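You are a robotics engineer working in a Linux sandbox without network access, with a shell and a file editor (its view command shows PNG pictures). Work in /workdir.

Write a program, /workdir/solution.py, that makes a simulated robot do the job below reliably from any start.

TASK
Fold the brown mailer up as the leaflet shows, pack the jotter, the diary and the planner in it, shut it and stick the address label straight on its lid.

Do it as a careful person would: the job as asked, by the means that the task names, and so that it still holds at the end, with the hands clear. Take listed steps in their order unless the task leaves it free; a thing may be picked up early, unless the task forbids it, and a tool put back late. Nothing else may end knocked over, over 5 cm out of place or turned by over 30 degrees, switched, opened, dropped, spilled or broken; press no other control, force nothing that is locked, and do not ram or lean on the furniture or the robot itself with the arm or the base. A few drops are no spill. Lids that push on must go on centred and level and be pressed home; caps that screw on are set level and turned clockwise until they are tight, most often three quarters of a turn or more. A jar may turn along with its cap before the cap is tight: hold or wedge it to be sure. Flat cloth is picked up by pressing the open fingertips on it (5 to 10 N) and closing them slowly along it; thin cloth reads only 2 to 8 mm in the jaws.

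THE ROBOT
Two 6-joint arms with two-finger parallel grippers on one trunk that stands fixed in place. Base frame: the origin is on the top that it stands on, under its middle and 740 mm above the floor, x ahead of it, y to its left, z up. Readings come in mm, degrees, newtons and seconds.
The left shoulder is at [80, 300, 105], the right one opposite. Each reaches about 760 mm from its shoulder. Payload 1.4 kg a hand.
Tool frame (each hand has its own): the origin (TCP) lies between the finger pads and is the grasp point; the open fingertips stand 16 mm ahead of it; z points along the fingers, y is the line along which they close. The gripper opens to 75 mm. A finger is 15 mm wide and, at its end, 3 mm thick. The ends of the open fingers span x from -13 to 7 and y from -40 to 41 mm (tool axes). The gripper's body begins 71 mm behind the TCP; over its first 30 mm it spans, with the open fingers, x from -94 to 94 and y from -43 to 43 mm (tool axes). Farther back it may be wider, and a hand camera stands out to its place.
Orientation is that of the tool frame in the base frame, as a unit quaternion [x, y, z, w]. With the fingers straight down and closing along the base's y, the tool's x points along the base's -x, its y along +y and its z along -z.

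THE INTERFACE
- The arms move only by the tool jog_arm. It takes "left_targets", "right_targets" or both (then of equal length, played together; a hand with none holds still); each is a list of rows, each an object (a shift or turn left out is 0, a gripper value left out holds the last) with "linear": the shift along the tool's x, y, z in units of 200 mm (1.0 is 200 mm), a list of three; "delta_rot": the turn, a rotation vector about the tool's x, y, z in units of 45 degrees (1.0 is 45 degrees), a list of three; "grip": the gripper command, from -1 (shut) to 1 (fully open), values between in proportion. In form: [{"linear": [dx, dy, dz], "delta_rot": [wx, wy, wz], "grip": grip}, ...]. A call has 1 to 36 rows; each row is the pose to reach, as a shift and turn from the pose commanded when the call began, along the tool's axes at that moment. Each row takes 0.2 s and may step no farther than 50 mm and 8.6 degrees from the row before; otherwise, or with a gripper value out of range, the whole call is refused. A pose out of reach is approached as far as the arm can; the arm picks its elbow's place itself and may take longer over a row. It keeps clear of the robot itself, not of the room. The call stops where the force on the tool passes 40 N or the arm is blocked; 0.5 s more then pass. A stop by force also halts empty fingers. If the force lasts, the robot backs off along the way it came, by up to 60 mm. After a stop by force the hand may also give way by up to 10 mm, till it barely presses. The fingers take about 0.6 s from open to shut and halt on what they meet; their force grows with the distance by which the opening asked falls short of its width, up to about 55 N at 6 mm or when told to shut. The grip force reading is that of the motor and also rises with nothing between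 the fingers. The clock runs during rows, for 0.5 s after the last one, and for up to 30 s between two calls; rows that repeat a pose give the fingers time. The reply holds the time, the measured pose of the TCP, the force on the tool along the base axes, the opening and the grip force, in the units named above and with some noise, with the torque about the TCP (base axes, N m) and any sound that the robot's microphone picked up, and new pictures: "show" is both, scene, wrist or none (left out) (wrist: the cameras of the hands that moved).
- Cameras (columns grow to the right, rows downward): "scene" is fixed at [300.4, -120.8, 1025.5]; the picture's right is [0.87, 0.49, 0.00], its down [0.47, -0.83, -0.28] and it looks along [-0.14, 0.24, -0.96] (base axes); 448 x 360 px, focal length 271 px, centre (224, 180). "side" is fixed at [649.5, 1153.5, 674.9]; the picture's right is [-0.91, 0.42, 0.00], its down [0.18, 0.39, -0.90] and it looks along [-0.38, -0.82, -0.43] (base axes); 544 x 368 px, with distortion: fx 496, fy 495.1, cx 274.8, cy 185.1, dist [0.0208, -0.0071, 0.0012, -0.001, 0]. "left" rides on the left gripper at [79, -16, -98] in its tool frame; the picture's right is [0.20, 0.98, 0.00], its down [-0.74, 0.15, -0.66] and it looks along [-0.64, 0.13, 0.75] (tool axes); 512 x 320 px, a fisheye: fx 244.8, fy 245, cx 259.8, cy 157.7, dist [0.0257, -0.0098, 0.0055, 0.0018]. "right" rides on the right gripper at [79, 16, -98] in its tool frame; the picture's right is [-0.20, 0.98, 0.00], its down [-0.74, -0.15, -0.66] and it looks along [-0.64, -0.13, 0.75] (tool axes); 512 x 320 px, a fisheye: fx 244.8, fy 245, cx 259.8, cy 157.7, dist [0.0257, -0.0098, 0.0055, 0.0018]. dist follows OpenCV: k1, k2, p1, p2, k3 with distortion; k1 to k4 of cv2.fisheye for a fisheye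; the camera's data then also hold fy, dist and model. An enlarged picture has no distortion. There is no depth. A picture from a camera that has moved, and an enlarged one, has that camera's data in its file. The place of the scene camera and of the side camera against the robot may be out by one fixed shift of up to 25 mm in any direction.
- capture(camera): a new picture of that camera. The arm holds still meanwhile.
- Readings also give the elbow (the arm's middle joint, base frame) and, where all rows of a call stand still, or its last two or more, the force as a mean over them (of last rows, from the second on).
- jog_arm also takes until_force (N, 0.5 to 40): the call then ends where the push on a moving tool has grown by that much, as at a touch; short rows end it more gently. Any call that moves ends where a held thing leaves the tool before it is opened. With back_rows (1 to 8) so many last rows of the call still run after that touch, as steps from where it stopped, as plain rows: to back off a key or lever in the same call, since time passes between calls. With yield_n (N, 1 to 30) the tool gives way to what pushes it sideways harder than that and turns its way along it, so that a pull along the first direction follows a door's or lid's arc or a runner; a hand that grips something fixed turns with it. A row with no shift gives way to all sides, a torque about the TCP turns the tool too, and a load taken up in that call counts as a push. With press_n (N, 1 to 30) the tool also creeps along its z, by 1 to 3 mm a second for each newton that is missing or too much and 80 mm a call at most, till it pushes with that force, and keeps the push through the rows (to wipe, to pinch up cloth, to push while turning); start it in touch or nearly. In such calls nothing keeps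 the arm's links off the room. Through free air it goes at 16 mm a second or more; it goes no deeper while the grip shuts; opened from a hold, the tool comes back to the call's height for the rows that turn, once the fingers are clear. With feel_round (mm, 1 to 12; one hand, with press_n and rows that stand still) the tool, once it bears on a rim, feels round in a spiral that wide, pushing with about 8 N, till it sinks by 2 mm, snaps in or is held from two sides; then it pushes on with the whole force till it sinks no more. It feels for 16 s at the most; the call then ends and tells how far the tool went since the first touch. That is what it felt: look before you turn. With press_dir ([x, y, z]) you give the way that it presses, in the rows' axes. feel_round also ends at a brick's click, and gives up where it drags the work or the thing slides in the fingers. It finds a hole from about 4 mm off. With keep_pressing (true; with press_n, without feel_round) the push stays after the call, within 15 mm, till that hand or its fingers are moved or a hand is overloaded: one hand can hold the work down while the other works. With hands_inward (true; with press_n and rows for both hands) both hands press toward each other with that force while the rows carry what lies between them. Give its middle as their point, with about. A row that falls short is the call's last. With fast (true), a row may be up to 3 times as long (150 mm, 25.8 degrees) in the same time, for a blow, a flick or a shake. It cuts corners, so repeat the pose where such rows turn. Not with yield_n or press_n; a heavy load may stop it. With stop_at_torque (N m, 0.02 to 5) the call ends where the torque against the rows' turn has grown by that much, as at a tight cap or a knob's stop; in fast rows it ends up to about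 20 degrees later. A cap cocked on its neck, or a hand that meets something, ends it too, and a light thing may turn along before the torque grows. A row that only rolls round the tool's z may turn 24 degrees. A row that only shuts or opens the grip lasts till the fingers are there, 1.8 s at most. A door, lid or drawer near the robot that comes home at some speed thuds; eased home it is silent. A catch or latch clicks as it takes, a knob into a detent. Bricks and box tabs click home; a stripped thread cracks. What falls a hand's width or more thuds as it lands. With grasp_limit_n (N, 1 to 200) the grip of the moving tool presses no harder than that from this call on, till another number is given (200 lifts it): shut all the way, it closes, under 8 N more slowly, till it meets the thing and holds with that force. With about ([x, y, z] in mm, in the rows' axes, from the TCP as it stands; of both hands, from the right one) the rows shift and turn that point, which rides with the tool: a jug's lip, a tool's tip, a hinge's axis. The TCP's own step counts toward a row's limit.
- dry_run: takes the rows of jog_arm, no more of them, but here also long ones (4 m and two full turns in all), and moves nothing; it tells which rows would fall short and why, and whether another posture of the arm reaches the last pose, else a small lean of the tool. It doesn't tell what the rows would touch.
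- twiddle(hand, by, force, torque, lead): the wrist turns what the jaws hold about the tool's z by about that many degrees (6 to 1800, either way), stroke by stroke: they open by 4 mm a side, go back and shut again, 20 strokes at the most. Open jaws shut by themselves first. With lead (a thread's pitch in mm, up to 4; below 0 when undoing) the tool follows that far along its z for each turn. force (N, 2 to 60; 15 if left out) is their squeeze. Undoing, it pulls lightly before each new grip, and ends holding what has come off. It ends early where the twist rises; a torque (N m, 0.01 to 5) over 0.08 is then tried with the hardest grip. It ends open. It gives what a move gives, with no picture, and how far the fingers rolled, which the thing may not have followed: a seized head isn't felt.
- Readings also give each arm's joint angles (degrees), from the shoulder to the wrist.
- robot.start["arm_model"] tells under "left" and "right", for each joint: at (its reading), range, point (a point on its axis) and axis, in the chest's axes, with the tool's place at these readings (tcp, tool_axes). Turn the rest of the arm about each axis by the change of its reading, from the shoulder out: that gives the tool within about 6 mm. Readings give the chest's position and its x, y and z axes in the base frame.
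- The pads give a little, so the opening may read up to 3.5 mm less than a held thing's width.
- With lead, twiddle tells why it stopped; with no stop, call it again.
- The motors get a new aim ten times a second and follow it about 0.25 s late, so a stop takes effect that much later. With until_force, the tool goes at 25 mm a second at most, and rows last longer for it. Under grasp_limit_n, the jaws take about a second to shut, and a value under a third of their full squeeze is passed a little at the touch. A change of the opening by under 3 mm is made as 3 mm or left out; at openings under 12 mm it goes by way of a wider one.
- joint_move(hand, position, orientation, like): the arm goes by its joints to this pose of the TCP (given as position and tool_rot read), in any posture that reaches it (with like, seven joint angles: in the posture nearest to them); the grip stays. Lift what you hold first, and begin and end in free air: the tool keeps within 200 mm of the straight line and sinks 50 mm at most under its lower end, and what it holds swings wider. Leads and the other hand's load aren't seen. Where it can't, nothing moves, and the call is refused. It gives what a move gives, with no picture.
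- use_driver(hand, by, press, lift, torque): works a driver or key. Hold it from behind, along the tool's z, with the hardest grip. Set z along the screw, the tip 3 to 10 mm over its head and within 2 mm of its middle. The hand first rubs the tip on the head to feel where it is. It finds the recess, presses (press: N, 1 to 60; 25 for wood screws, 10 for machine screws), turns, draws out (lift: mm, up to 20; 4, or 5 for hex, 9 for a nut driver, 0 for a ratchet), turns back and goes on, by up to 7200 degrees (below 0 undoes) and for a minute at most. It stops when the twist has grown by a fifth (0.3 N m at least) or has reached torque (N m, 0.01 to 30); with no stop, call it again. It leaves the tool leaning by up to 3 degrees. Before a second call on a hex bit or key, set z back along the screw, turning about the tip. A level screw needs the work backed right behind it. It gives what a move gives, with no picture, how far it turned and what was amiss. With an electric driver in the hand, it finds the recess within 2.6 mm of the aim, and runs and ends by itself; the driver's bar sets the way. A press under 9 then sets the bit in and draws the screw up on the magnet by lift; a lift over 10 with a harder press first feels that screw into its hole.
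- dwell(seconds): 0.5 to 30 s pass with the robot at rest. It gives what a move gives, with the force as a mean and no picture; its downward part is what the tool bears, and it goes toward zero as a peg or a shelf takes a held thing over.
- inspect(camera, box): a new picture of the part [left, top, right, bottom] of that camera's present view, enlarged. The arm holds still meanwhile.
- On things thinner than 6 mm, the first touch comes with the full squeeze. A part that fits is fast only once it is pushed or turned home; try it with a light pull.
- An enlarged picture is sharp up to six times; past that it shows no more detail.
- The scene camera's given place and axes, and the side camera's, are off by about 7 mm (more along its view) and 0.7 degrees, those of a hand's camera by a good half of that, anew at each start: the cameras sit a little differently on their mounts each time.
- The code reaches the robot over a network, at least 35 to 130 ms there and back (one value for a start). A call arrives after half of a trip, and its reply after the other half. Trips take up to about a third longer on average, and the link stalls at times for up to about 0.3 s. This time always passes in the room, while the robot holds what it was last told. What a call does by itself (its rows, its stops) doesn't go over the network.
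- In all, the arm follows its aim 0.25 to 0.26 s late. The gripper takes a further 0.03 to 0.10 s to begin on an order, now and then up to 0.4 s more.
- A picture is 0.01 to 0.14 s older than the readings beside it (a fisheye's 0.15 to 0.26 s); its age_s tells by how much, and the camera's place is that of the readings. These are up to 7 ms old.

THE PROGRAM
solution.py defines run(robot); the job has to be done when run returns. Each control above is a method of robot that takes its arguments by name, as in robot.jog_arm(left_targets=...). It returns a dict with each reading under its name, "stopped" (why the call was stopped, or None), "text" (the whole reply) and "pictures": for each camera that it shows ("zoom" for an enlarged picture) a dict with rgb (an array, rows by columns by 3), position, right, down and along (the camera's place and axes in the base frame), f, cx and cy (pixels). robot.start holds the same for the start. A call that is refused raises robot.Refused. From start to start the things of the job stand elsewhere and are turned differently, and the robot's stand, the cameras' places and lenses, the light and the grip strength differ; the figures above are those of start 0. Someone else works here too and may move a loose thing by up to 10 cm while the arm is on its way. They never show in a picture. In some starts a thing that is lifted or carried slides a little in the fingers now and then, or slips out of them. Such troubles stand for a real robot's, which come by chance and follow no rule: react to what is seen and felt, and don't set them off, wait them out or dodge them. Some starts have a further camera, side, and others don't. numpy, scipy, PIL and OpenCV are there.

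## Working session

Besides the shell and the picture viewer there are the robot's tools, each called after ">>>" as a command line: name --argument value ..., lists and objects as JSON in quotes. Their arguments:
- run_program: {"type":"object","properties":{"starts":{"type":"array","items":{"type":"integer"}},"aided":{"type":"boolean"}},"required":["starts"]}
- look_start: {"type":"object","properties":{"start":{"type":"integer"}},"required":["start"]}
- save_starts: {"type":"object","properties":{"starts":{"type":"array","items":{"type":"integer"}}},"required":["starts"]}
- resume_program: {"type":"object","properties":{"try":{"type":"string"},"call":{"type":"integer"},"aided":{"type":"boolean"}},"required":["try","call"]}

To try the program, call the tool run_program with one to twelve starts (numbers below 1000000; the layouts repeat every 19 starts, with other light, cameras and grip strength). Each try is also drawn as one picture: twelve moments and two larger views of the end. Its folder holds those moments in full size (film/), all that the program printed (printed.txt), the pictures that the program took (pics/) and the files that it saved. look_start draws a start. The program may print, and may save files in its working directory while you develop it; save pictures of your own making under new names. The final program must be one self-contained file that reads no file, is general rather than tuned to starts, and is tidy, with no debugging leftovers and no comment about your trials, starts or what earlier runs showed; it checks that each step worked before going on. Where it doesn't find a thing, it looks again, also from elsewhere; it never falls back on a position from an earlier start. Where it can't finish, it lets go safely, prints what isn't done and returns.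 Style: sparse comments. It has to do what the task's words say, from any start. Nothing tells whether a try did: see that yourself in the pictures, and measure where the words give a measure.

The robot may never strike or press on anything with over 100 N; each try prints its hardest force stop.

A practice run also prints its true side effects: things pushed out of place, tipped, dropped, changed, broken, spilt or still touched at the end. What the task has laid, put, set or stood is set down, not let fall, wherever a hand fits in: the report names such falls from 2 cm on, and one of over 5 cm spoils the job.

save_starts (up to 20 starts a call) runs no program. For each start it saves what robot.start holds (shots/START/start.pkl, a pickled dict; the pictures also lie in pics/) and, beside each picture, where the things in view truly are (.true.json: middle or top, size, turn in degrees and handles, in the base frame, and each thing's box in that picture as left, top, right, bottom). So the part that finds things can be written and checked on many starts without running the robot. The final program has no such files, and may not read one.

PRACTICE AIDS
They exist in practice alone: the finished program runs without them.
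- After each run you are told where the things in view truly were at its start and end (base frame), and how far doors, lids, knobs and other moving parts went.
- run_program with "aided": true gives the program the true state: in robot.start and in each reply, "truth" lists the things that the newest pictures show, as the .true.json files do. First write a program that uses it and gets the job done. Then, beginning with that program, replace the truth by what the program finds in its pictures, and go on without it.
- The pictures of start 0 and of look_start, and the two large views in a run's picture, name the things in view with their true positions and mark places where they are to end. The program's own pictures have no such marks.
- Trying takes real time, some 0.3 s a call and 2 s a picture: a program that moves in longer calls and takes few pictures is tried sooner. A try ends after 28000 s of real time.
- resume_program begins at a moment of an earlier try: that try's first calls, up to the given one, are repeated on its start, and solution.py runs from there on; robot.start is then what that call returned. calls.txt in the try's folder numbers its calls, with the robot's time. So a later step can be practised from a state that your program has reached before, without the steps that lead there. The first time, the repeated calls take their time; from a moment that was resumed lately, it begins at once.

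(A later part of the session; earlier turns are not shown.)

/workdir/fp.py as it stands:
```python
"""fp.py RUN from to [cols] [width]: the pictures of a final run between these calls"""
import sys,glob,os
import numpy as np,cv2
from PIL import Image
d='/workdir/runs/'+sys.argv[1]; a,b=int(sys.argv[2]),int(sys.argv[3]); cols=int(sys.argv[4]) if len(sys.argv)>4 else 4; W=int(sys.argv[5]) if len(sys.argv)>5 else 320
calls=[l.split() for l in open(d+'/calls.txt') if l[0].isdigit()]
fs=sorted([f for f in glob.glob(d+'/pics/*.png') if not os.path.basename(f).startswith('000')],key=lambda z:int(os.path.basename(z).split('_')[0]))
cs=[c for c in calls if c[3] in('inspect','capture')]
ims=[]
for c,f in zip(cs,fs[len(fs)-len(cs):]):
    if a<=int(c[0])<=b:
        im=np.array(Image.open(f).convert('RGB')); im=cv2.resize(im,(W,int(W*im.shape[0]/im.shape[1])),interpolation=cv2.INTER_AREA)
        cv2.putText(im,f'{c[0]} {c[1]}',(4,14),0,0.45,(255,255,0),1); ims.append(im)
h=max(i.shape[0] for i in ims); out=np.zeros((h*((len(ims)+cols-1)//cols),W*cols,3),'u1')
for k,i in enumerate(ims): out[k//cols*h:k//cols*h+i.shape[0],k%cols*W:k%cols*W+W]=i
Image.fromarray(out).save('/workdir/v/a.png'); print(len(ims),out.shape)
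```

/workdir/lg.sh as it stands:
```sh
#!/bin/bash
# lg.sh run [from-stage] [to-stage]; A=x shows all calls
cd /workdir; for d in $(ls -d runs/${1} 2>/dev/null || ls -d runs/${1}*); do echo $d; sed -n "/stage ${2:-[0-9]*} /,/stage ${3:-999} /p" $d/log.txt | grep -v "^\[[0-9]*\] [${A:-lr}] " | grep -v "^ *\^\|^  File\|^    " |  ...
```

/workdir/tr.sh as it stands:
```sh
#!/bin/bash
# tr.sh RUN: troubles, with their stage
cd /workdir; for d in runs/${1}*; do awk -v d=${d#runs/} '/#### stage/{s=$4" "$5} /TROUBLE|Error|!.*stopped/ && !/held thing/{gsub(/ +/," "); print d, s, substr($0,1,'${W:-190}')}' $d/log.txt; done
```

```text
truly, at the start (base frame, mm): brown mailer middle [288.0, 221.0, 2.0], turned 89.0 degrees; jotter middle [296.0, -102.0, 8.0], turned 99.0 degrees; brown mailer inside top [284.0, 221.0, 3.0], turned 89.0 degrees; diary middle [126.0, 10.0, 8.0], turned 69.0 degrees; planner middle [162.0, -106.0, 8.0], turned 127.0 degrees; address label middle [135.0, 531.0, 75.0], turned 84.0 degrees; brown mailer right front ear middle [379.0, 341.0, 2.0], turned to -0.0 degrees (shut 90.0, open 0.0); brown mailer front wall middle [379.0, 219.0, 2.0], turned to -0.0 degrees (shut 90.0, open 0.0); brown mailer right outer wall middle [289.0, 352.0, 2.0], turned to -0.0 degrees (shut 90.0, open 0.0); brown mailer right wall top middle [290.0, 388.0, 2.0], turned to 0.0 degrees (shut 90.0, open 0.0); spare roller middle [258.0, -300.0, 17.0], turned 90.0 degrees; brown mailer right inner wall middle [291.0, 423.0, 2.0], turned to 0.0 degrees (shut 90.0, open 0.0); brown mailer left front ear middle [376.0, 98.0, 2.0], turned to -0.0 degrees (shut 90.0, open 0.0); brown mailer right back ear middle [199.0, 343.0, 2.0], turned to 0.0 degrees (shut 90.0,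 open 0.0); brown mailer back wall middle [196.0, 222.0, 2.0], turned to -0.0 degrees (shut 90.0, open 0.0); worn roller middle [198.0, -450.0, 99.0], turned 90.0 degrees
truly, at the end (base frame, mm): brown mailer middle [236.0, 96.0, 2.0], turned 146.0 degrees; jotter middle [239.0, 103.0, 11.0], turned 59.0 degrees; brown mailer inside top [234.0, 92.0, 3.0], turned 146.0 degrees; diary middle [233.0, 104.0, 26.0], turned 57.0 degrees; planner middle [235.0, 102.0, 42.0], turned 56.0 degrees; address label middle [237.0, 99.0, 66.0], turned -32.0 degrees; spare roller middle [258.0, -300.0, 17.0], turned 90.0 degrees; worn roller middle [198.0, -450.0, 99.0], turned 90.0 degrees; brown mailer left wall top middle [315.0, 43.0, 67.0], turned to 80.6 degrees (shut 90.0, open 0.0); brown mailer left back ear middle [297.0, 16.0, 32.0], turned to 89.5 degrees (shut 90.0, open 0.0); brown mailer left outer wall middle [318.0, 41.0, 34.0], turned to 89.6 degrees (shut 90.0, open 0.0); brown mailer left inner wall middle [312.0, 45.0, 36.0], turned to 98.7 degrees (shut 90.0, open 0.0); brown mailer left lid wing middle [303.0, 50.0, 41.0], turned to 102.9 degrees (shut 90.0, open 0.0); label feeder middle [92.0, 536.0, 38.0], turned 84.0 degrees; brown mailer left front ear middle [333.0, 70.0, 33.0], turned to 89.5 degrees (shut 90.0, open 0.0)
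truly, parts that move: brown mailer right front ear turns from 90 (shut) to 0 (open) degrees: -0 at the start, -38 to 163.5 on the way, 89.5 at the end; brown mailer front wall turns from 90 (shut) to 0 (open) degrees: -0 at the start, -0 to 150.7 on the way, 89.3 at the end; brown mailer right outer wall turns from 90 (shut) to 0 (open) degrees: -0 at the start, -0 to 90.6 on the way, 89.6 at the end; brown mailer right wall top turns from 90 (shut) to 0 (open) degrees: 0 at the start, 0 to 82.2 on the way, 82.1 at the end; brown mailer right inner wall turns from 90 (shut) to 0 (open) degrees: 0 at the start, 0 to 112.4 on the way, 97.2 at the end; brown mailer left front ear turns from 90 (shut) to 0 (open) degrees: -0 at the start, -38 to 165.8 on the way, 89.5 at the end; brown mailer right back ear turns from 90 (shut) to 0 (open) degrees: 0 at the start, -14.4 to 164.9 on the way, 89.5 at the end; brown mailer back wall turns from 90 (shut) to 0 (open) degrees: -0 at the start, -2 to 148.4 on the way, 91 at the end

start 160: the program ran to its end; ended at 1533 s after 544 calls; force stops 0; side effects: none; picture: runs/088_start160/film.png
truly, at the start (base frame, mm): brown mailer middle [193.0, 184.0, 2.0], turned 98.0 degrees; jotter middle [260.0, -97.0, 8.0], turned 101.0 degrees; brown mailer inside top [189.0, 184.0, 3.0], turned 98.0 degrees; diary middle [144.0, -147.0, 8.0], turned 116.0 degrees; planner middle [15.0, -160.0, 8.0], turned 57.0 degrees; address label middle [156.0, 511.0, 75.0], turned 91.0 degrees; brown mailer right front ear middle [265.0, 317.0, 2.0], turned to -0.0 degrees (shut 90.0, open 0.0); brown mailer front wall middle [283.0, 197.0, 2.0], turned to 0.0 degrees (shut 90.0, open 0.0); spare roller middle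 [208.0, -300.0, 17.0], turned 90.0 degrees; brown mailer right outer wall middle [175.0, 314.0, 2.0], turned to -0.0 degrees (shut 90.0, open 0.0); brown mailer right wall top middle [170.0, 350.0, 2.0], turned to 0.0 degrees (shut 90.0, open 0.0); brown mailer left front ear middle [299.0, 77.0, 2.0], turned to -0.0 degrees (shut 90.0, open 0.0); brown mailer right inner wall middle [165.0, 385.0, 2.0], turned to 0.0 degrees (shut 90.0, open 0.0); worn roller middle [148.0, -450.0, 99.0], turned 90.0 degrees; spindle nut middle [148.0, -450.0, 191.0], turned 90.0 degrees; rubber roller middle [148.0, -450.0, 53.0], turned 90.0 degrees
truly, at the end (base frame, mm): brown mailer middle [236.0, 95.0, 2.0], turned 150.0 degrees; jotter middle [241.0, 96.0, 11.0], turned -115.0 degrees; brown mailer inside top [234.0, 91.0, 3.0], turned 150.0 degrees; diary middle [233.0, 98.0, 26.0], turned 61.0 degrees; planner middle [241.0, 94.0, 42.0], turned -119.0 degrees; address label middle [236.0, 94.0, 66.0], turned -31.0 degrees; spare roller middle [208.0, -300.0, 17.0], turned 90.0 degrees; spindle nut middle [148.0, -450.0, 191.0], turned 90.0 degrees; brown mailer left back ear middle [303.0, 20.0, 32.0], turned to 89.5 degrees (shut 90.0, open 0.0); label feeder middle [114.0, 511.0, 38.0], turned 91.0 degrees; brown mailer left wall top middle [319.0, 48.0, 67.0], turned to 80.9 degrees (shut 90.0, open 0.0); worn roller middle [148.0, -450.0, 99.0], turned 90.0 degrees; brown mailer left outer wall middle [321.0, 46.0, 34.0], turned to 89.6 degrees (shut 90.0, open 0.0); brown mailer left inner wall middle [315.0, 49.0, 36.0], turned to 98.4 degrees (shut 90.0, open 0.0); rubber roller middle [148.0, -450.0, 53.0], turned 90.0 degrees; brown mailer left lid wing middle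 [306.0, 54.0, 41.0], turned to 103.0 degrees (shut 90.0, open 0.0)
truly, parts that move: brown mailer right front ear turns from 90 (shut) to 0 (open) degrees: -0 at the start, -28.9 to 162.9 on the way, 89.5 at the end; brown mailer front wall turns from 90 (shut) to 0 (open) degrees: 0 at the start, 0 to 148.6 on the way, 89.3 at the end; brown mailer right outer wall turns from 90 (shut) to 0 (open) degrees: -0 at the start, -0 to 90.6 on the way, 89.6 at the end; brown mailer right wall top turns from 90 (shut) to 0 (open) degrees: 0 at the start, 0 to 83.7 on the way, 83.5 at the end; brown mailer left front ear turns from 90 (shut) to 0 (open) degrees: -0 at the start, -28.9 to 164.3 on the way, 89.5 at the end; brown mailer right inner wall turns from 90 (shut) to 0 (open) degrees: 0 at the start, 0 to 112.8 on the way, 95.8 at the end; brown mailer left inner wall turns from 90 (shut) to 0 (open) degrees: 0 at the start, 0 to 110.3 on the way, 98.4 at the end; brown mailer left wall top turns from 90 (shut) to 0 (open) degrees: 0 at the start, -0.1 to 81.1 on the way, 80.9 at the end

start 161: the program ran to its end; ended at 1442 s after 514 calls; force stops 0; side effects: none; picture: runs/088_start161/film.png
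truly, at the start (base frame, mm): brown mailer middle [257.0, 202.0, 2.0], turned 94.0 degrees; jotter middle [284.0, -107.0, 8.0], turned 90.0 degrees; brown mailer inside top [253.0, 202.0, 3.0], turned 94.0 degrees; diary middle [173.0, -138.0, 8.0], turned 80.0 degrees; planner middle [7.0, -160.0, 8.0], turned 92.0 degrees; address label middle [253.0, 509.0, 75.0], turned 85.0 degrees; brown mailer right front ear middle [338.0, 330.0, 2.0], turned to -0.0 degrees (shut 90.0, open 0.0); brown mailer front wall middle [348.0, 209.0, 2.0], turned to -0.0 degrees (shut 90.0, open 0.0); brown mailer right outer wall middle [247.0, 333.0, 2.0], turned to -0.0 degrees (shut 90.0, open 0.0); brown mailer right wall top middle [244.0, 369.0, 2.0], turned to 0.0 degrees (shut 90.0, open 0.0); spare roller middle [208.0, -300.0, 17.0], turned 90.0 degrees; brown mailer right inner wall middle [241.0, 404.0, 2.0], turned to 0.0 degrees (shut 90.0, open 0.0); brown mailer left front ear middle [357.0, 89.0, 2.0], turned to -0.0 degrees (shut 90.0, open 0.0); brown mailer right back ear middle [158.0, 316.0, 2.0], turned to 0.0 degrees (shut 90.0, open 0.0); brown mailer back wall middle [166.0, 195.0, 2.0], turned to -0.0 degrees (shut 90.0, open 0.0); brown mailer left outer wall middle [267.0, 72.0, 2.0], turned to -0.0 degrees (shut 90.0, open 0.0)
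truly, at the end (base frame, mm): brown mailer middle [228.0, 107.0, 2.0], turned 148.0 degrees; jotter middle [229.0, 111.0, 11.0], turned 58.0 degrees; brown mailer inside top [226.0, 104.0, 3.0], turned 148.0 degrees; diary middle [228.0, 111.0, 26.0], turned 58.0 degrees; planner middle [232.0, 107.0, 42.0], turned -122.0 degrees; address label middle [231.0, 109.0, 66.0], turned -32.0 degrees; label feeder middle [210.0, 513.0, 38.0], turned 85.0 degrees; spare roller middle [208.0, -300.0, 17.0], turned 90.0 degrees; spindle nut middle [148.0, -450.0, 191.0], turned 90.0 degrees; bronze bush middle [148.0, -450.0, 178.0], turned 90.0 degrees; steel collar middle [148.0, -450.0, 167.0], turned 90.0 degrees; rubber roller middle [148.0, -450.0, 145.0], turned 90.0 degrees; nylon spacer middle [148.0, -450.0, 122.0], turned 90.0 degrees; brown mailer left back ear middle [291.0, 29.0, 32.0], turned to 89.5 degrees (shut 90.0, open 0.0); brown mailer left wall top middle [308.0, 56.0, 67.0], turned to 80.9 degrees (shut 90.0, open 0.0); worn roller middle [148.0, -450.0, 99.0], turned 90.0 degrees
truly, parts that move: brown mailer right front ear turns from 90 (shut) to 0 (open) degrees: -0 at the start, -32.5 to 163.1 on the way, 89.5 at the end; brown mailer front wall turns from 90 (shut) to 0 (open) degrees: -0 at the start, -0 to 149.4 on the way, 89.4 at the end; brown mailer right outer wall turns from 90 (shut) to 0 (open) degrees: -0 at the start, -0 to 90.6 on the way, 89.6 at the end; brown mailer right wall top turns from 90 (shut) to 0 (open) degrees: 0 at the start, 0 to 83.1 on the way, 83 at the end; brown mailer right inner wall turns from 90 (shut) to 0 (open) degrees: 0 at the start, 0 to 111.7 on the way, 96.3 at the end; brown mailer left front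 ear turns from 90 (shut) to 0 (open) degrees: -0 at the start, -32.5 to 162.2 on the way, 89.5 at the end; brown mailer right back ear turns from 90 (shut) to 0 (open) degrees: 0 at the start, -13.5 to 161.1 on the way, 89.5 at the end; brown mailer back wall turns from 90 (shut) to 0 (open) degrees: -0 at the start, -0.8 to 148.1 on the way, 91 at the end

start 162: the program ran to its end; ended at 1404 s after 524 calls; force stops 0; side effects: none; picture: runs/088_start162/film.png
truly, at the start (base frame, mm): brown mailer middle [219.0, 213.0, 2.0], turned 93.0 degrees; jotter middle [268.0, -135.0, 8.0], turned 68.0 degrees; brown mailer inside top [215.0, 213.0, 3.0], turned 93.0 degrees; diary middle [149.0, -94.0, 8.0], turned 77.0 degrees; planner middle [39.0, -91.0, 8.0], turned 91.0 degrees; address label middle [281.0, 514.0, 75.0], turned 90.0 degrees; brown mailer right front ear middle [302.0, 339.0, 2.0], turned to -0.0 degrees (shut 90.0, open 0.0); brown mailer front wall middle [310.0, 218.0, 2.0], turned to 0.0 degrees (shut 90.0, open 0.0); spare roller middle [208.0, -300.0, 17.0], turned 90.0 degrees; brown mailer right outer wall middle [211.0, 344.0, 2.0], turned to -0.0 degrees (shut 90.0, open 0.0); brown mailer right wall top middle [209.0, 380.0, 2.0], turned to 0.0 degrees (shut 90.0, open 0.0); brown mailer left front ear middle [316.0, 97.0, 2.0], turned to -0.0 degrees (shut 90.0, open 0.0); brown mailer right inner wall middle [207.0, 415.0, 2.0], turned to 0.0 degrees (shut 90.0, open 0.0); label feeder middle [238.0, 514.0, 38.0], turned 90.0 degrees; rubber roller middle [148.0, -450.0, 145.0], turned 90.0 degrees; worn roller middle [148.0, -450.0, 99.0], turned 90.0 degrees
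truly, at the end (base frame, mm): brown mailer middle [223.0, 102.0, 2.0], turned 147.0 degrees; jotter middle [224.0, 105.0, 11.0], turned 57.0 degrees; brown mailer inside top [221.0, 99.0, 3.0], turned 147.0 degrees; diary middle [220.0, 106.0, 26.0], turned 56.0 degrees; planner middle [224.0, 103.0, 42.0], turned 56.0 degrees; address label middle [224.0, 101.0, 66.0], turned -33.0 degrees; label feeder middle [238.0, 514.0, 38.0], turned 90.0 degrees; spare roller middle [208.0, -300.0, 17.0], turned 90.0 degrees; rubber roller middle [148.0, -450.0, 145.0], turned 90.0 degrees; brown mailer left wall top middle [303.0, 51.0, 67.0], turned to 81.6 degrees (shut 90.0, open 0.0); brown mailer left back ear middle [285.0, 24.0, 32.0], turned to 89.5 degrees (shut 90.0, open 0.0); worn roller middle [148.0, -450.0, 99.0], turned 90.0 degrees; brown mailer left outer wall middle [306.0, 49.0, 34.0], turned to 89.6 degrees (shut 90.0, open 0.0); brown mailer left inner wall middle [300.0, 53.0, 36.0], turned to 97.7 degrees (shut 90.0, open 0.0); rubber roller middle [148.0, -450.0, 53.0], turned 90.0 degrees; brown mailer left lid wing middle [291.0, 57.0, 41.0], turned to 102.9 degrees (shut 90.0, open 0.0)
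truly, parts that move: brown mailer right front ear turns from 90 (shut) to 0 (open) degrees: -0 at the start, -29 to 160.7 on the way, 89.5 at the end; brown mailer front wall turns from 90 (shut) to 0 (open) degrees: 0 at the start, 0 to 148.6 on the way, 89.3 at the end; brown mailer right outer wall turns from 90 (shut) to 0 (open) degrees: -0 at the start, -0 to 90.5 on the way, 89.6 at the end; brown mailer right wall top turns from 90 (shut) to 0 (open) degrees: 0 at the start, 0 to 81.3 on the way, 81.3 at the end; brown mailer left front ear turns from 90 (shut) to 0 (open) degrees: -0 at the start, -29 to 161.7 on the way, 89.5 at the end; brown mailer right inner wall turns from 90 (shut) to 0 (open) degrees: 0 at the start, 0 to 111.7 on the way, 98 at the end; brown mailer left inner wall turns from 90 (shut) to 0 (open) degrees: 0 at the start, 0 to 100 on the way, 97.7 at the end; brown mailer back wall turns from 90 (shut) to 0 (open) degrees: -0 at the start, -0.9 to 148.3 on the way, 91.1 at the end

start 163: the program ran to its end; ended at 1376 s after 519 calls; force stops 0; side effects: none; picture: runs/088_start163/film.png
truly, at the start (base frame, mm): brown mailer middle [262.0, 120.0, 2.0], turned 89.0 degrees; jotter middle [304.0, -189.0, 8.0], turned 109.0 degrees; brown mailer inside top [258.0, 120.0, 3.0], turned 89.0 degrees; diary middle [186.0, -187.0, 8.0], turned 75.0 degrees; planner middle [99.0, -70.0, 8.0], turned 92.0 degrees; address label middle [305.0, 462.0, 75.0], turned 79.0 degrees; brown mailer right front ear middle [354.0, 240.0, 2.0], turned to -0.0 degrees (shut 90.0, open 0.0); brown mailer right wall top middle [265.0, 287.0, 2.0], turned to 0.0 degrees (shut 90.0, open 0.0); brown mailer right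 inner wall middle [266.0, 322.0, 2.0], turned to 0.0 degrees (shut 90.0, open 0.0); brown mailer right outer wall middle [264.0, 251.0, 2.0], turned to -0.0 degrees (shut 90.0, open 0.0); spare roller middle [258.0, -350.0, 17.0], turned 90.0 degrees; brown mailer front wall middle [353.0, 118.0, 2.0], turned to 0.0 degrees (shut 90.0, open 0.0); label feeder middle [263.0, 470.0, 38.0], turned 79.0 degrees; brown mailer right back ear middle [174.0, 243.0, 2.0], turned to 0.0 degrees (shut 90.0, open 0.0); rubber roller middle [198.0, -500.0, 145.0], turned 90.0 degrees; worn roller middle [198.0, -500.0, 99.0], turned 90.0 degrees
truly, at the end (base frame, mm): brown mailer middle [246.0, 103.0, 2.0], turned 144.0 degrees; brown mailer inside top [243.0, 100.0, 3.0], turned 144.0 degrees; diary middle [248.0, 111.0, 26.0], turned 55.0 degrees; planner middle [246.0, 109.0, 42.0], turned 54.0 degrees; address label middle [244.0, 108.0, 66.0], turned -35.0 degrees; label feeder middle [263.0, 470.0, 38.0], turned 79.0 degrees; spare roller middle [258.0, -350.0, 17.0], turned 90.0 degrees; spindle nut middle [198.0, -500.0, 191.0], turned 90.0 degrees; steel collar middle [198.0, -500.0, 167.0], turned 90.0 degrees; brown mailer left wall top middle [323.0, 48.0, 67.0], turned to 80.3 degrees (shut 90.0, open 0.0); rubber roller middle [198.0, -500.0, 145.0], turned 90.0 degrees; brown mailer left back ear middle [304.0, 22.0, 32.0], turned to 89.5 degrees (shut 90.0, open 0.0); worn roller middle [198.0, -500.0, 99.0], turned 90.0 degrees; brown mailer left outer wall middle [326.0, 46.0, 34.0], turned to 89.7 degrees (shut 90.0, open 0.0); brown mailer left inner wall middle [320.0, 50.0, 36.0], turned to 99.0 degrees (shut 90.0, open 0.0); brown mailer left lid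 wing middle [312.0, 55.0, 41.0], turned to 103.0 degrees (shut 90.0, open 0.0)
truly, parts that move: brown mailer right front ear turns from 90 (shut) to 0 (open) degrees: -0 at the start, -28.9 to 161.1 on the way, 89.5 at the end; brown mailer right wall top turns from 90 (shut) to 0 (open) degrees: 0 at the start, 0 to 83.9 on the way, 83.9 at the end; brown mailer right inner wall turns from 90 (shut) to 0 (open) degrees: 0 at the start, 0 to 99.4 on the way, 95.4 at the end; brown mailer right outer wall turns from 90 (shut) to 0 (open) degrees: -0 at the start, -0 to 90.6 on the way, 89.6 at the end; brown mailer front wall turns from 90 (shut) to 0 (open) degrees: 0 at the start, 0 to 148.6 on the way, 89.4 at the end; brown mailer right back ear turns from 90 (shut) to 0 (open) degrees: 0 at the start, -14 to 164.7 on the way, 89.6 at the end; brown mailer left inner wall turns from 90 (shut) to 0 (open) degrees: 0 at the start, 0 to 100.4 on the way, 99 at the end; brown mailer left wall top turns from 90 (shut) to 0 (open) degrees: 0 at the start, -0.1 to 80.3 on the way, 80.3 at the end

start 164: the program ran to its end; ended at 1052 s after 472 calls; force stops 0; side effects: none; picture: runs/088_start164/film.png
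truly, at the start (base frame, mm): brown mailer middle [265.0, 202.0, 2.0], turned 98.0 degrees; jotter middle [298.0, -125.0, 8.0], turned 80.0 degrees; brown mailer inside top [261.0, 202.0, 3.0], turned 98.0 degrees; diary middle [114.0, -23.0, 8.0], turned 87.0 degrees; planner middle [146.0, -182.0, 8.0], turned 92.0 degrees; address label middle [141.0, 469.0, 75.0], turned 60.0 degrees; brown mailer right front ear middle [337.0, 335.0, 2.0], turned to -0.0 degrees (shut 90.0, open 0.0); brown mailer front wall middle [355.0, 215.0, 2.0], turned to 0.0 degrees (shut 90.0, open 0.0); spare roller middle [258.0, -300.0, 17.0], turned 90.0 degrees; brown mailer right outer wall middle [246.0, 332.0, 2.0], turned to -0.0 degrees (shut 90.0, open 0.0); brown mailer right wall top middle [241.0, 368.0, 2.0], turned to 0.0 degrees (shut 90.0, open 0.0); brown mailer right inner wall middle [236.0, 402.0, 2.0], turned to 0.0 degrees (shut 90.0, open 0.0); brown mailer left front ear middle [371.0, 95.0, 2.0], turned to -0.0 degrees (shut 90.0, open 0.0); rubber roller middle [198.0, -450.0, 145.0], turned 90.0 degrees; worn roller middle [198.0, -450.0, 99.0], turned 90.0 degrees; steel collar middle [198.0, -450.0, 167.0], turned 90.0 degrees
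truly, at the end (base frame, mm): brown mailer middle [265.0, 77.0, 2.0], turned -65.0 degrees; jotter middle [262.0, 75.0, 11.0], turned -156.0 degrees; brown mailer inside top [269.0, 79.0, 3.0], turned -65.0 degrees; diary middle [352.0, -325.0, 8.0], turned 1.0 degrees; planner middle [355.0, -420.0, 8.0], turned 2.0 degrees; address label middle [141.0, 469.0, 75.0], turned 60.0 degrees; spare roller middle [258.0, -300.0, 17.0], turned 90.0 degrees; brown mailer right lid wing middle [377.0, 7.0, 123.0], turned to 0.2 degrees (shut 90.0, open 0.0); spindle nut middle [198.0, -450.0, 191.0], turned 90.0 degrees; bronze bush middle [198.0, -450.0, 178.0], turned 90.0 degrees; brown mailer right wall top middle [306.0, -9.0, 67.0], turned to 81.5 degrees (shut 90.0, open 0.0); steel collar middle [198.0, -450.0, 167.0], turned 90.0 degrees; rubber roller middle [198.0, -450.0, 145.0], turned 90.0 degrees; nylon spacer middle [198.0, -450.0, 122.0], turned 90.0 degrees; brown mailer right back ear middle [336.0, 6.0, 33.0], turned to 89.5 degrees (shut 90.0, open 0.0); brown mailer right outer wall middle [307.0, -12.0, 34.0], turned to 89.6 degrees (shut 90.0, open 0.0)
truly, parts that move: brown mailer right front ear turns from 90 (shut) to 0 (open) degrees: -0 at the start, -35 to 165.2 on the way, 89.5 at the end; brown mailer front wall turns from 90 (shut) to 0 (open) degrees: 0 at the start, 0 to 150 on the way, 89.9 at the end; brown mailer right outer wall turns from 90 (shut) to 0 (open) degrees: -0 at the start, -0.2 to 90.6 on the way, 89.6 at the end; brown mailer right wall top turns from 90 (shut) to 0 (open) degrees: 0 at the start, -0.1 to 81.8 on the way, 81.5 at the end; brown mailer right inner wall turns from 90 (shut) to 0 (open) degrees: 0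 at the start, -0.1 to 112.4 on the way, 97.8 at the end; brown mailer left front ear turns from 90 (shut) to 0 (open) degrees: -0 at the start, -35 to 161 on the way, 89.6 at the end; brown mailer left inner wall turns from 90 (shut) to 0 (open) degrees: 0 at the start, -0.1 to 112.1 on the way, 97.7 at the end; brown mailer left outer wall turns from 90 (shut) to 0 (open) degrees: -0 at the start, -0 to 90.7 on the way, 89.6 at the end
EXC

start 165: the program ran to its end; ended at 1339 s after 496 calls; force stops 0; side effects: none; picture: runs/088_start165/film.png
truly, at the start (base frame, mm): brown mailer middle [225.0, 146.0, 2.0], turned 63.0 degrees; jotter middle [309.0, -163.0, 8.0], turned 114.0 degrees; brown mailer inside top [222.0, 148.0, 3.0], turned 63.0 degrees; diary middle [193.0, -162.0, 8.0], turned 112.0 degrees; planner middle [48.0, -132.0, 8.0], turned 107.0 degrees; address label middle [215.0, 479.0, 75.0], turned 105.0 degrees; brown mailer right inner wall middle [316.0, 327.0, 2.0], turned to 0.0 degrees (shut 90.0, open 0.0); brown mailer right front ear middle [360.0, 214.0, 2.0], turned to -0.0 degrees (shut 90.0, open 0.0); brown mailer right wall top middle [300.0, 295.0, 2.0], turned to 0.0 degrees (shut 90.0, open 0.0); brown mailer right outer wall middle [284.0, 263.0, 2.0], turned to -0.0 degrees (shut 90.0, open 0.0); spare roller middle [258.0, -350.0, 17.0], turned 90.0 degrees; brown mailer right back ear middle [199.0, 295.0, 2.0], turned to 0.0 degrees (shut 90.0, open 0.0); brown mailer front wall middle [307.0, 105.0, 2.0], turned to 0.0 degrees (shut 90.0, open 0.0); nylon spacer middle [198.0, -500.0, 122.0], turned 90.0 degrees; rubber roller middle [198.0, -500.0, 145.0], turned 90.0 degrees; worn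 roller middle [198.0, -500.0, 99.0], turned 90.0 degrees
truly, at the end (base frame, mm): brown mailer middle [237.0, 103.0, 2.0], turned 146.0 degrees; jotter middle [240.0, 108.0, 11.0], turned 59.0 degrees; brown mailer inside top [235.0, 99.0, 3.0], turned 146.0 degrees; diary middle [240.0, 103.0, 26.0], turned 56.0 degrees; planner middle [238.0, 104.0, 42.0], turned 56.0 degrees; address label middle [238.0, 106.0, 66.0], turned -34.0 degrees; spare roller middle [258.0, -350.0, 17.0], turned 90.0 degrees; label feeder middle [174.0, 469.0, 38.0], turned 105.0 degrees; spindle nut middle [198.0, -500.0, 191.0], turned 90.0 degrees; bronze bush middle [198.0, -500.0, 178.0], turned 90.0 degrees; steel collar middle [198.0, -500.0, 167.0], turned 90.0 degrees; rubber roller middle [198.0, -500.0, 145.0], turned 90.0 degrees; nylon spacer middle [198.0, -500.0, 122.0], turned 90.0 degrees; worn roller middle [198.0, -500.0, 99.0], turned 90.0 degrees; brown mailer left wall top middle [316.0, 49.0, 67.0], turned to 82.8 degrees (shut 90.0, open 0.0); brown mailer left back ear middle [297.0, 22.0, 32.0], turned to 89.5 degrees (shut 90.0, open 0.0)
truly, parts that move: brown mailer right inner wall turns from 90 (shut) to 0 (open) degrees: 0 at the start, 0 to 110.9 on the way, 98.9 at the end; brown mailer right front ear turns from 90 (shut) to 0 (open) degrees: -0 at the start, -30.4 to 165.8 on the way, 89.5 at the end; brown mailer right wall top turns from 90 (shut) to 0 (open) degrees: 0 at the start, 0 to 80.4 on the way, 80.4 at the end; brown mailer right outer wall turns from 90 (shut) to 0 (open) degrees: -0 at the start, -0 to 90.6 on the way, 89.7 at the end; brown mailer right back ear turns from 90 (shut) to 0 (open) degrees: 0 at the start, -14.2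 to 162.2 on the way, 89.5 at the end; brown mailer front wall turns from 90 (shut) to 0 (open) degrees: 0 at the start, 0 to 148.9 on the way, 89.3 at the end; brown mailer back wall turns from 90 (shut) to 0 (open) degrees: -0 at the start, -1 to 148.3 on the way, 91 at the end; brown mailer right lid wing turns from 90 (shut) to 0 (open) degrees: 0 at the start, 0 to 172 on the way, 103.1 at the end

start 166: the program ran to its end; ended at 1339 s after 499 calls; force stops 0; side effects: none; picture: runs/088_start166/film.png
truly, at the start (base frame, mm): brown mailer middle [283.0, 122.0, 2.0], turned 88.0 degrees; jotter middle [299.0, -169.0, 8.0], turned 81.0 degrees; brown mailer inside top [279.0, 122.0, 3.0], turned 88.0 degrees; diary middle [191.0, -157.0, 8.0], turned 87.0 degrees; planner middle [39.0, -104.0, 8.0], turned 64.0 degrees; address label middle [192.0, 459.0, 75.0], turned 118.0 degrees; brown mailer right front ear middle [378.0, 239.0, 2.0], turned to -0.0 degrees (shut 90.0, open 0.0); brown mailer right wall top middle [289.0, 288.0, 2.0], turned to 0.0 degrees (shut 90.0, open 0.0); brown mailer right inner wall middle [291.0, 324.0, 2.0], turned to 0.0 degrees (shut 90.0, open 0.0); brown mailer right outer wall middle [288.0, 252.0, 2.0], turned to -0.0 degrees (shut 90.0, open 0.0); spare roller middle [258.0, -350.0, 17.0], turned 90.0 degrees; brown mailer front wall middle [374.0, 118.0, 2.0], turned to 0.0 degrees (shut 90.0, open 0.0); brown mailer right back ear middle [197.0, 246.0, 2.0], turned to 0.0 degrees (shut 90.0, open 0.0); brown mailer left inner wall middle [274.0, -80.0, 2.0], turned to 0.0 degrees (shut 90.0, open 0.0); rubber roller middle [198.0, -500.0, 145.0], turned 90.0 degrees; worn roller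 middle [198.0, -500.0, 99.0], turned 90.0 degrees
truly, at the end (base frame, mm): brown mailer middle [226.0, 97.0, 2.0], turned 150.0 degrees; jotter middle [228.0, 100.0, 11.0], turned 60.0 degrees; brown mailer inside top [224.0, 93.0, 3.0], turned 150.0 degrees; diary middle [230.0, 99.0, 26.0], turned -120.0 degrees; planner middle [229.0, 100.0, 42.0], turned 60.0 degrees; address label middle [229.0, 97.0, 66.0], turned -28.0 degrees; spare roller middle [258.0, -350.0, 17.0], turned 90.0 degrees; label feeder middle [154.0, 439.0, 38.0], turned 118.0 degrees; spindle nut middle [198.0, -500.0, 191.0], turned 90.0 degrees; steel collar middle [198.0, -500.0, 167.0], turned 90.0 degrees; rubber roller middle [198.0, -500.0, 145.0], turned 90.0 degrees; worn roller middle [198.0, -500.0, 99.0], turned 90.0 degrees; brown mailer left back ear middle [293.0, 22.0, 32.0], turned to 89.5 degrees (shut 90.0, open 0.0); brown mailer left wall top middle [309.0, 49.0, 67.0], turned to 82.0 degrees (shut 90.0, open 0.0); brown mailer left outer wall middle [312.0, 48.0, 34.0], turned to 89.6 degrees (shut 90.0, open 0.0); brown mailer left inner wall middle [305.0, 51.0, 35.0], turned to 97.3 degrees (shut 90.0, open 0.0)
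truly, parts that move: brown mailer right front ear turns from 90 (shut) to 0 (open) degrees: -0 at the start, -35.5 to 164.5 on the way, 89.5 at the end; brown mailer right wall top turns from 90 (shut) to 0 (open) degrees: 0 at the start, -0.1 to 81.7 on the way, 81.7 at the end; brown mailer right inner wall turns from 90 (shut) to 0 (open) degrees: 0 at the start, 0 to 112.3 on the way, 97.6 at the end; brown mailer right outer wall turns from 90 (shut) to 0 (open) degrees: -0 at the start, -0 to 90.6 on the way, 89.6 at the end; brown mailer front wall turns from 90 (shut) to 0 (open) degrees: 0 at the start, 0 to 150.1 on the way, 89.3 at the end; brown mailer right back ear turns from 90 (shut) to 0 (open) degrees: 0 at the start, -14.2 to 164.1 on the way, 89.5 at the end; brown mailer left inner wall turns from 90 (shut) to 0 (open) degrees: 0 at the start, 0 to 108.6 on the way, 97.3 at the end; brown mailer left wall top turns from 90 (shut) to 0 (open) degrees: 0 at the start, -0.1 to 83 on the way, 82 at the end

start 167: the program ran to its end; ended at 1422 s after 512 calls; force stops 0; side effects: none; picture: runs/088_start167/film.png
truly, at the start (base frame, mm): brown mailer middle [234.0, 311.0, 2.0], turned 71.0 degrees; jotter middle [272.0, -33.0, 8.0], turned 70.0 degrees; brown mailer inside top [230.0, 312.0, 3.0], turned 71.0 degrees; diary middle [130.0, -33.0, 8.0], turned 72.0 degrees; planner middle [22.0, 116.0, 8.0], turned 82.0 degrees; address label middle [121.0, 635.0, 75.0], turned 101.0 degrees; brown mailer front wall middle [320.0, 282.0, 2.0], turned to 0.0 degrees (shut 90.0, open 0.0); brown mailer right front ear middle [358.0, 397.0, 2.0], turned to -0.0 degrees (shut 90.0, open 0.0); brown mailer left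 front ear middle [280.0, 167.0, 2.0], turned to -0.0 degrees (shut 90.0, open 0.0); brown mailer right outer wall middle [276.0, 435.0, 2.0], turned to -0.0 degrees (shut 90.0, open 0.0); brown mailer right wall top middle [287.0, 469.0, 2.0], turned to 0.0 degrees (shut 90.0, open 0.0); spare roller middle [208.0, -200.0, 17.0], turned 90.0 degrees; nylon spacer middle [148.0, -350.0, 122.0], turned 90.0 degrees; rubber roller middle [148.0, -350.0, 145.0], turned 90.0 degrees; worn roller middle [148.0, -350.0, 99.0], turned 90.0 degrees; brown mailer right inner wall middle [299.0, 502.0, 2.0], turned to 0.0 degrees (shut 90.0, open 0.0)
truly, at the end (base frame, mm): brown mailer middle [228.0, 104.0, 2.0], turned 146.0 degrees; jotter middle [230.0, 104.0, 11.0], turned -124.0 degrees; brown mailer inside top [225.0, 101.0, 3.0], turned 146.0 degrees; diary middle [231.0, 104.0, 26.0], turned -125.0 degrees; planner middle [231.0, 105.0, 42.0], turned 56.0 degrees; address label middle [228.0, 100.0, 66.0], turned -35.0 degrees; spare roller middle [208.0, -200.0, 17.0], turned 90.0 degrees; spindle nut middle [148.0, -350.0, 191.0], turned 90.0 degrees; bronze bush middle [148.0, -350.0, 178.0], turned 90.0 degrees; steel collar middle [148.0, -350.0, 167.0], turned 90.0 degrees; rubber roller middle [148.0, -350.0, 145.0], turned 90.0 degrees; nylon spacer middle [148.0, -350.0, 122.0], turned 90.0 degrees; worn roller middle [148.0, -350.0, 99.0], turned 90.0 degrees; nylon spacer middle [148.0, -350.0, 76.0], turned 90.0 degrees; rubber roller middle [148.0, -350.0, 53.0], turned 90.0 degrees; brown mailer left wall top middle [306.0, 51.0, 67.0], turned to 81.5 degrees (shut 90.0, open 0.0)
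truly, parts that move: brown mailer front wall turns from 90 (shut) to 0 (open) degrees: 0 at the start, 0 to 149.3 on the way, 89.4 at the end; brown mailer right front ear turns from 90 (shut) to 0 (open) degrees: -0 at the start, -32 to 160.6 on the way, 89.5 at the end; brown mailer left front ear turns from 90 (shut) to 0 (open) degrees: -0 at the start, -32 to 168.4 on the way, 89.5 at the end; brown mailer right outer wall turns from 90 (shut) to 0 (open) degrees: -0 at the start, -0 to 90.6 on the way, 89.6 at the end; brown mailer right wall top turns from 90 (shut) to 0 (open) degrees: 0 at the start, 0 to 84 on the way, 83.5 at the end; brown mailer right inner wall turns from 90 (shut) to 0 (open) degrees: 0 at the start, 0 to 110.9 on the way, 95.8 at the end; brown mailer left outer wall turns from 90 (shut) to 0 (open) degrees: -0 at the start, -0 to 91 on the way, 89.6 at the end; brown mailer back wall turns from 90 (shut) to 0 (open) degrees: -0 at the start, -1 to 148.1 on the way, 91 at the end
```

```bash
cd /workdir; ./tr.sh 088; N=50 W=200 ./lg.sh 088_start164 17 99 
```

```text
088_start164 19 pack['diary', [361] # TROUBLE the diary is not to be found under the hand
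088_start164 19 pack['diary', [412] # TROUBLE the diary is not to be found under the hand
088_start164 19 pack['diary', [465] # TROUBLE the diary is not to be found under the hand
runs/088_start164
[292] stage 17 set_for_packing 23:54:00
[295] in place 5.23 5.19 0.1
[302] stage 18 pack['jotter', 0] 23:54:11
[303] look (272,81,0) -155 b=90 l=-8 | m5 err (-0,1,-0) -0 
[306] sight jotter 0.81 [0.0, 1.5] (0,1,0) -179
[313] in place 8.09 7.64 0.9
[318] look (272,81,0) -155 b=89 l=-10 | m5 err (-1,1,-0) -0 
[319] packed jotter 0.86 (0,0,0) 0
[319] stage 19 pack['diary', 1] 23:54:28
[320] look (272,81,0) -155 b=89 l=-10 | m5 err (-1,1,-0) -0 
[323] sight diary 0.24 False False
[324] find diary 0.54 (8,12,0) 17
[326] sight diary 0.23 False False
[327] find diary 0.73 (1,5,0) 1
[330] sight diary 0.20 False False
[331] find diary 0.47 (16,7,0) -5
[333] sight diary 0.23 False False
[334] find diary 0.20 False
[336] find diary 0.68 (1,-4,0) 1
[338] sight diary 0.24 False False
[339] find diary 0.60 (6,10,0) 13
[341] sight diary 0.20 False False
[342] find diary 0.74 (3,6,0) 3
[344] sight diary 0.22 False False
[345] find diary 0.59 (9,8,0) -3
[347] sight diary 0.19 False False
[348] find diary 0.17 False
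[350] find diary 0.69 (1,-4,0) 1
[352] sight diary 0.26 False False
[353] find diary 0.63 (5,8,0) 13
[355] sight diary 0.21 False False
[356] find diary 0.70 (3,6,0) 3
[358] sight diary 0.22 False False
[359] find diary 0.56 (11,9,0) -1
[361] sight diary 0.23 False False
[361] TROUBLE the diary is not to be found under the hand
[369] look (272,81,0) -155 b=89 l=-10 | m5 err (-1,1,-0) -0 
[370] look (272,81,0) -155 b=89 l=-10 | m5 err (-1,1,-0) -0 
[371] find diary 0.70 (-0,-9,0) 1
[373] sight diary 0.23 False False
[374] find diary 0.68 (3,8,0) 5
[376] sight diary 0.21 False False
[377] find diary 0.58 (9,8,0) 175
[379] sight diary 0.23 False False
[380] find diary 0.15 False
[382] find diary 0.68 (1,-4,0) 1
[384] sight diary 0.24 False False
[385] find diary 0.62 (6,9,0) 11
[387] sight diary 0.22 False False
[388] find diary 0.69 (3,6,0) 3
```

```bash
cd /workdir; python3 fp.py 088_start164 322 337 3 420; grep -n "sight\|find " runs/088_start164/log.txt | head -8 | cut -c1-120; cat src/camera.py
```

```text
9 (1011, 1260, 3)
28:[42] # find jotter 0.6788149 (0,-2,0) 0 t0,0
29:[43] # find diary 0.7793877 (1,-1,0) -1 t0,0
30:[44] # find planner 0.66329074 (4,-4,0) 0 t0,0
35:[49] # sight jotter 0.8330215 [-1.0, 1.5] (-1,-1,0) -2 t0,0
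45:[59] # sight planner 0.82903045 [-2.5, 5.5] (1,1,0) -2 t0,0
59:[73] # sight diary 0.8803314 [-1.5, 4.0] (-1,3,0) -1 t0,0
303:[306] # sight jotter 0.81177616 [0.0, 1.5] (0,1,0) -179 t0,0
321:[323] # sight diary 0.24147789 False False
def log_colour(rgb):
    """Red over green, green over blue, and brightness, all as logarithms."""
    f = np.log(cv2.GaussianBlur(np.asarray(rgb, np.float32), (0, 0), 0.8) + 8)
    return np.dstack([f[..., 0] - f[..., 1], f[..., 1] - f[..., 2], f[..., 1]])


def colour_cast(rgb):
    tints = log_colour(rgb)[..., :2].reshape(-1, 2)
    grey = np.zeros(2)
    for reach in (0.16, 0.1, 0.06):
        grey = np.median(tints[np.linalg.norm(tints - grey, axis=1) < reach], 0)
    return grey


class View:
    """A picture with its camera. T takes camera axes (right, down, along) to the base frame."""

    def __init__(self, pic, grey=(0, 0)):
        self.rgb = np.asarray(pic['rgb'])
        axes = np.column_stack([pic['right'], pic['down'], pic['along']])
        self.T = self.given = pose(pic['position'], Rot.from_matrix(axes).as_matrix())
        self.f = vec(pic['f'], pic.get('fy', pic['f']))
        self.c = vec(pic['cx'], pic['cy']) - 0.5
        self.model, self.dist = pic.get('model'), pic.get('dist')
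        colour = log_colour(self.rgb)
        self.tint, self.light = colour[..., :2] - np.float32(grey), np.ascontiguousarray(colour[..., 2])
        self.brown = self.tint @ np.float32(BROWN / (BROWN @ BROWN))
        self.red = self.tint @ np.float32(unit(BROWN[::-1] * (1, -1)))
        self.card = np.clip(np.minimum((self.brown - 0.55) / 0.22, (0.11 - np.abs(self.red)) / 0.04), 0, 1)
        self.clear = (self.rgb.max(2) > 14).astype(np.float32)

    def project(self, P, T=None):
        p = apply(inv(self.T if T is None else T), P)
        x, y, z = p[..., 0], p[..., 1], p[..., 2]
        if self.model == 'fisheye':
            r = np.hypot(x, y) + 1e-9
            a = np.minimum(np.arctan2(r, z), 1.6)
            k = a * (1 + sum(d * a ** (2 * i + 2) for i, d in enumerate(self.dist))) / r
            u, v = k * x, k * y
        else:
            u, v = x / np.maximum(z, 1), y / np.maximum(z, 1)
        return np.stack([u, v], -1) * self.f + self.c

    def sample(self, image, uv):
        uv = np.clip(uv, -1e4, 1e4).astype(np.float32)
        flat = uv.reshape(-1, uv.shape[-2], 2)
        return cv2.remap(image, flat[..., 0], flat[..., 1], cv2.INTER_LINEAR).reshape(uv.shape[:-1] + image.shape[2:])

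    def hide(self, balls):
        """Marks what lies behind the balls as not seen."""
        turn = np.linspace(0, 2 * math.pi, 12, endpoint=False)[:, None]
        for *centre, r in balls:
            ray = centre - self.T[:3, 3]
            if ray @ self.T[:3, 2] > r:
                a = unit(np.cross(ray, self.T[:3, 0]))
                ring = centre + r * (np.cos(turn) * a + np.sin(turn) * np.cross(unit(ray), a))
                cv2.fillConvexPoly(self.clear, np.clip(self.project(ring), -5e3, 5e3).round().astype(np.int32), 0)
```

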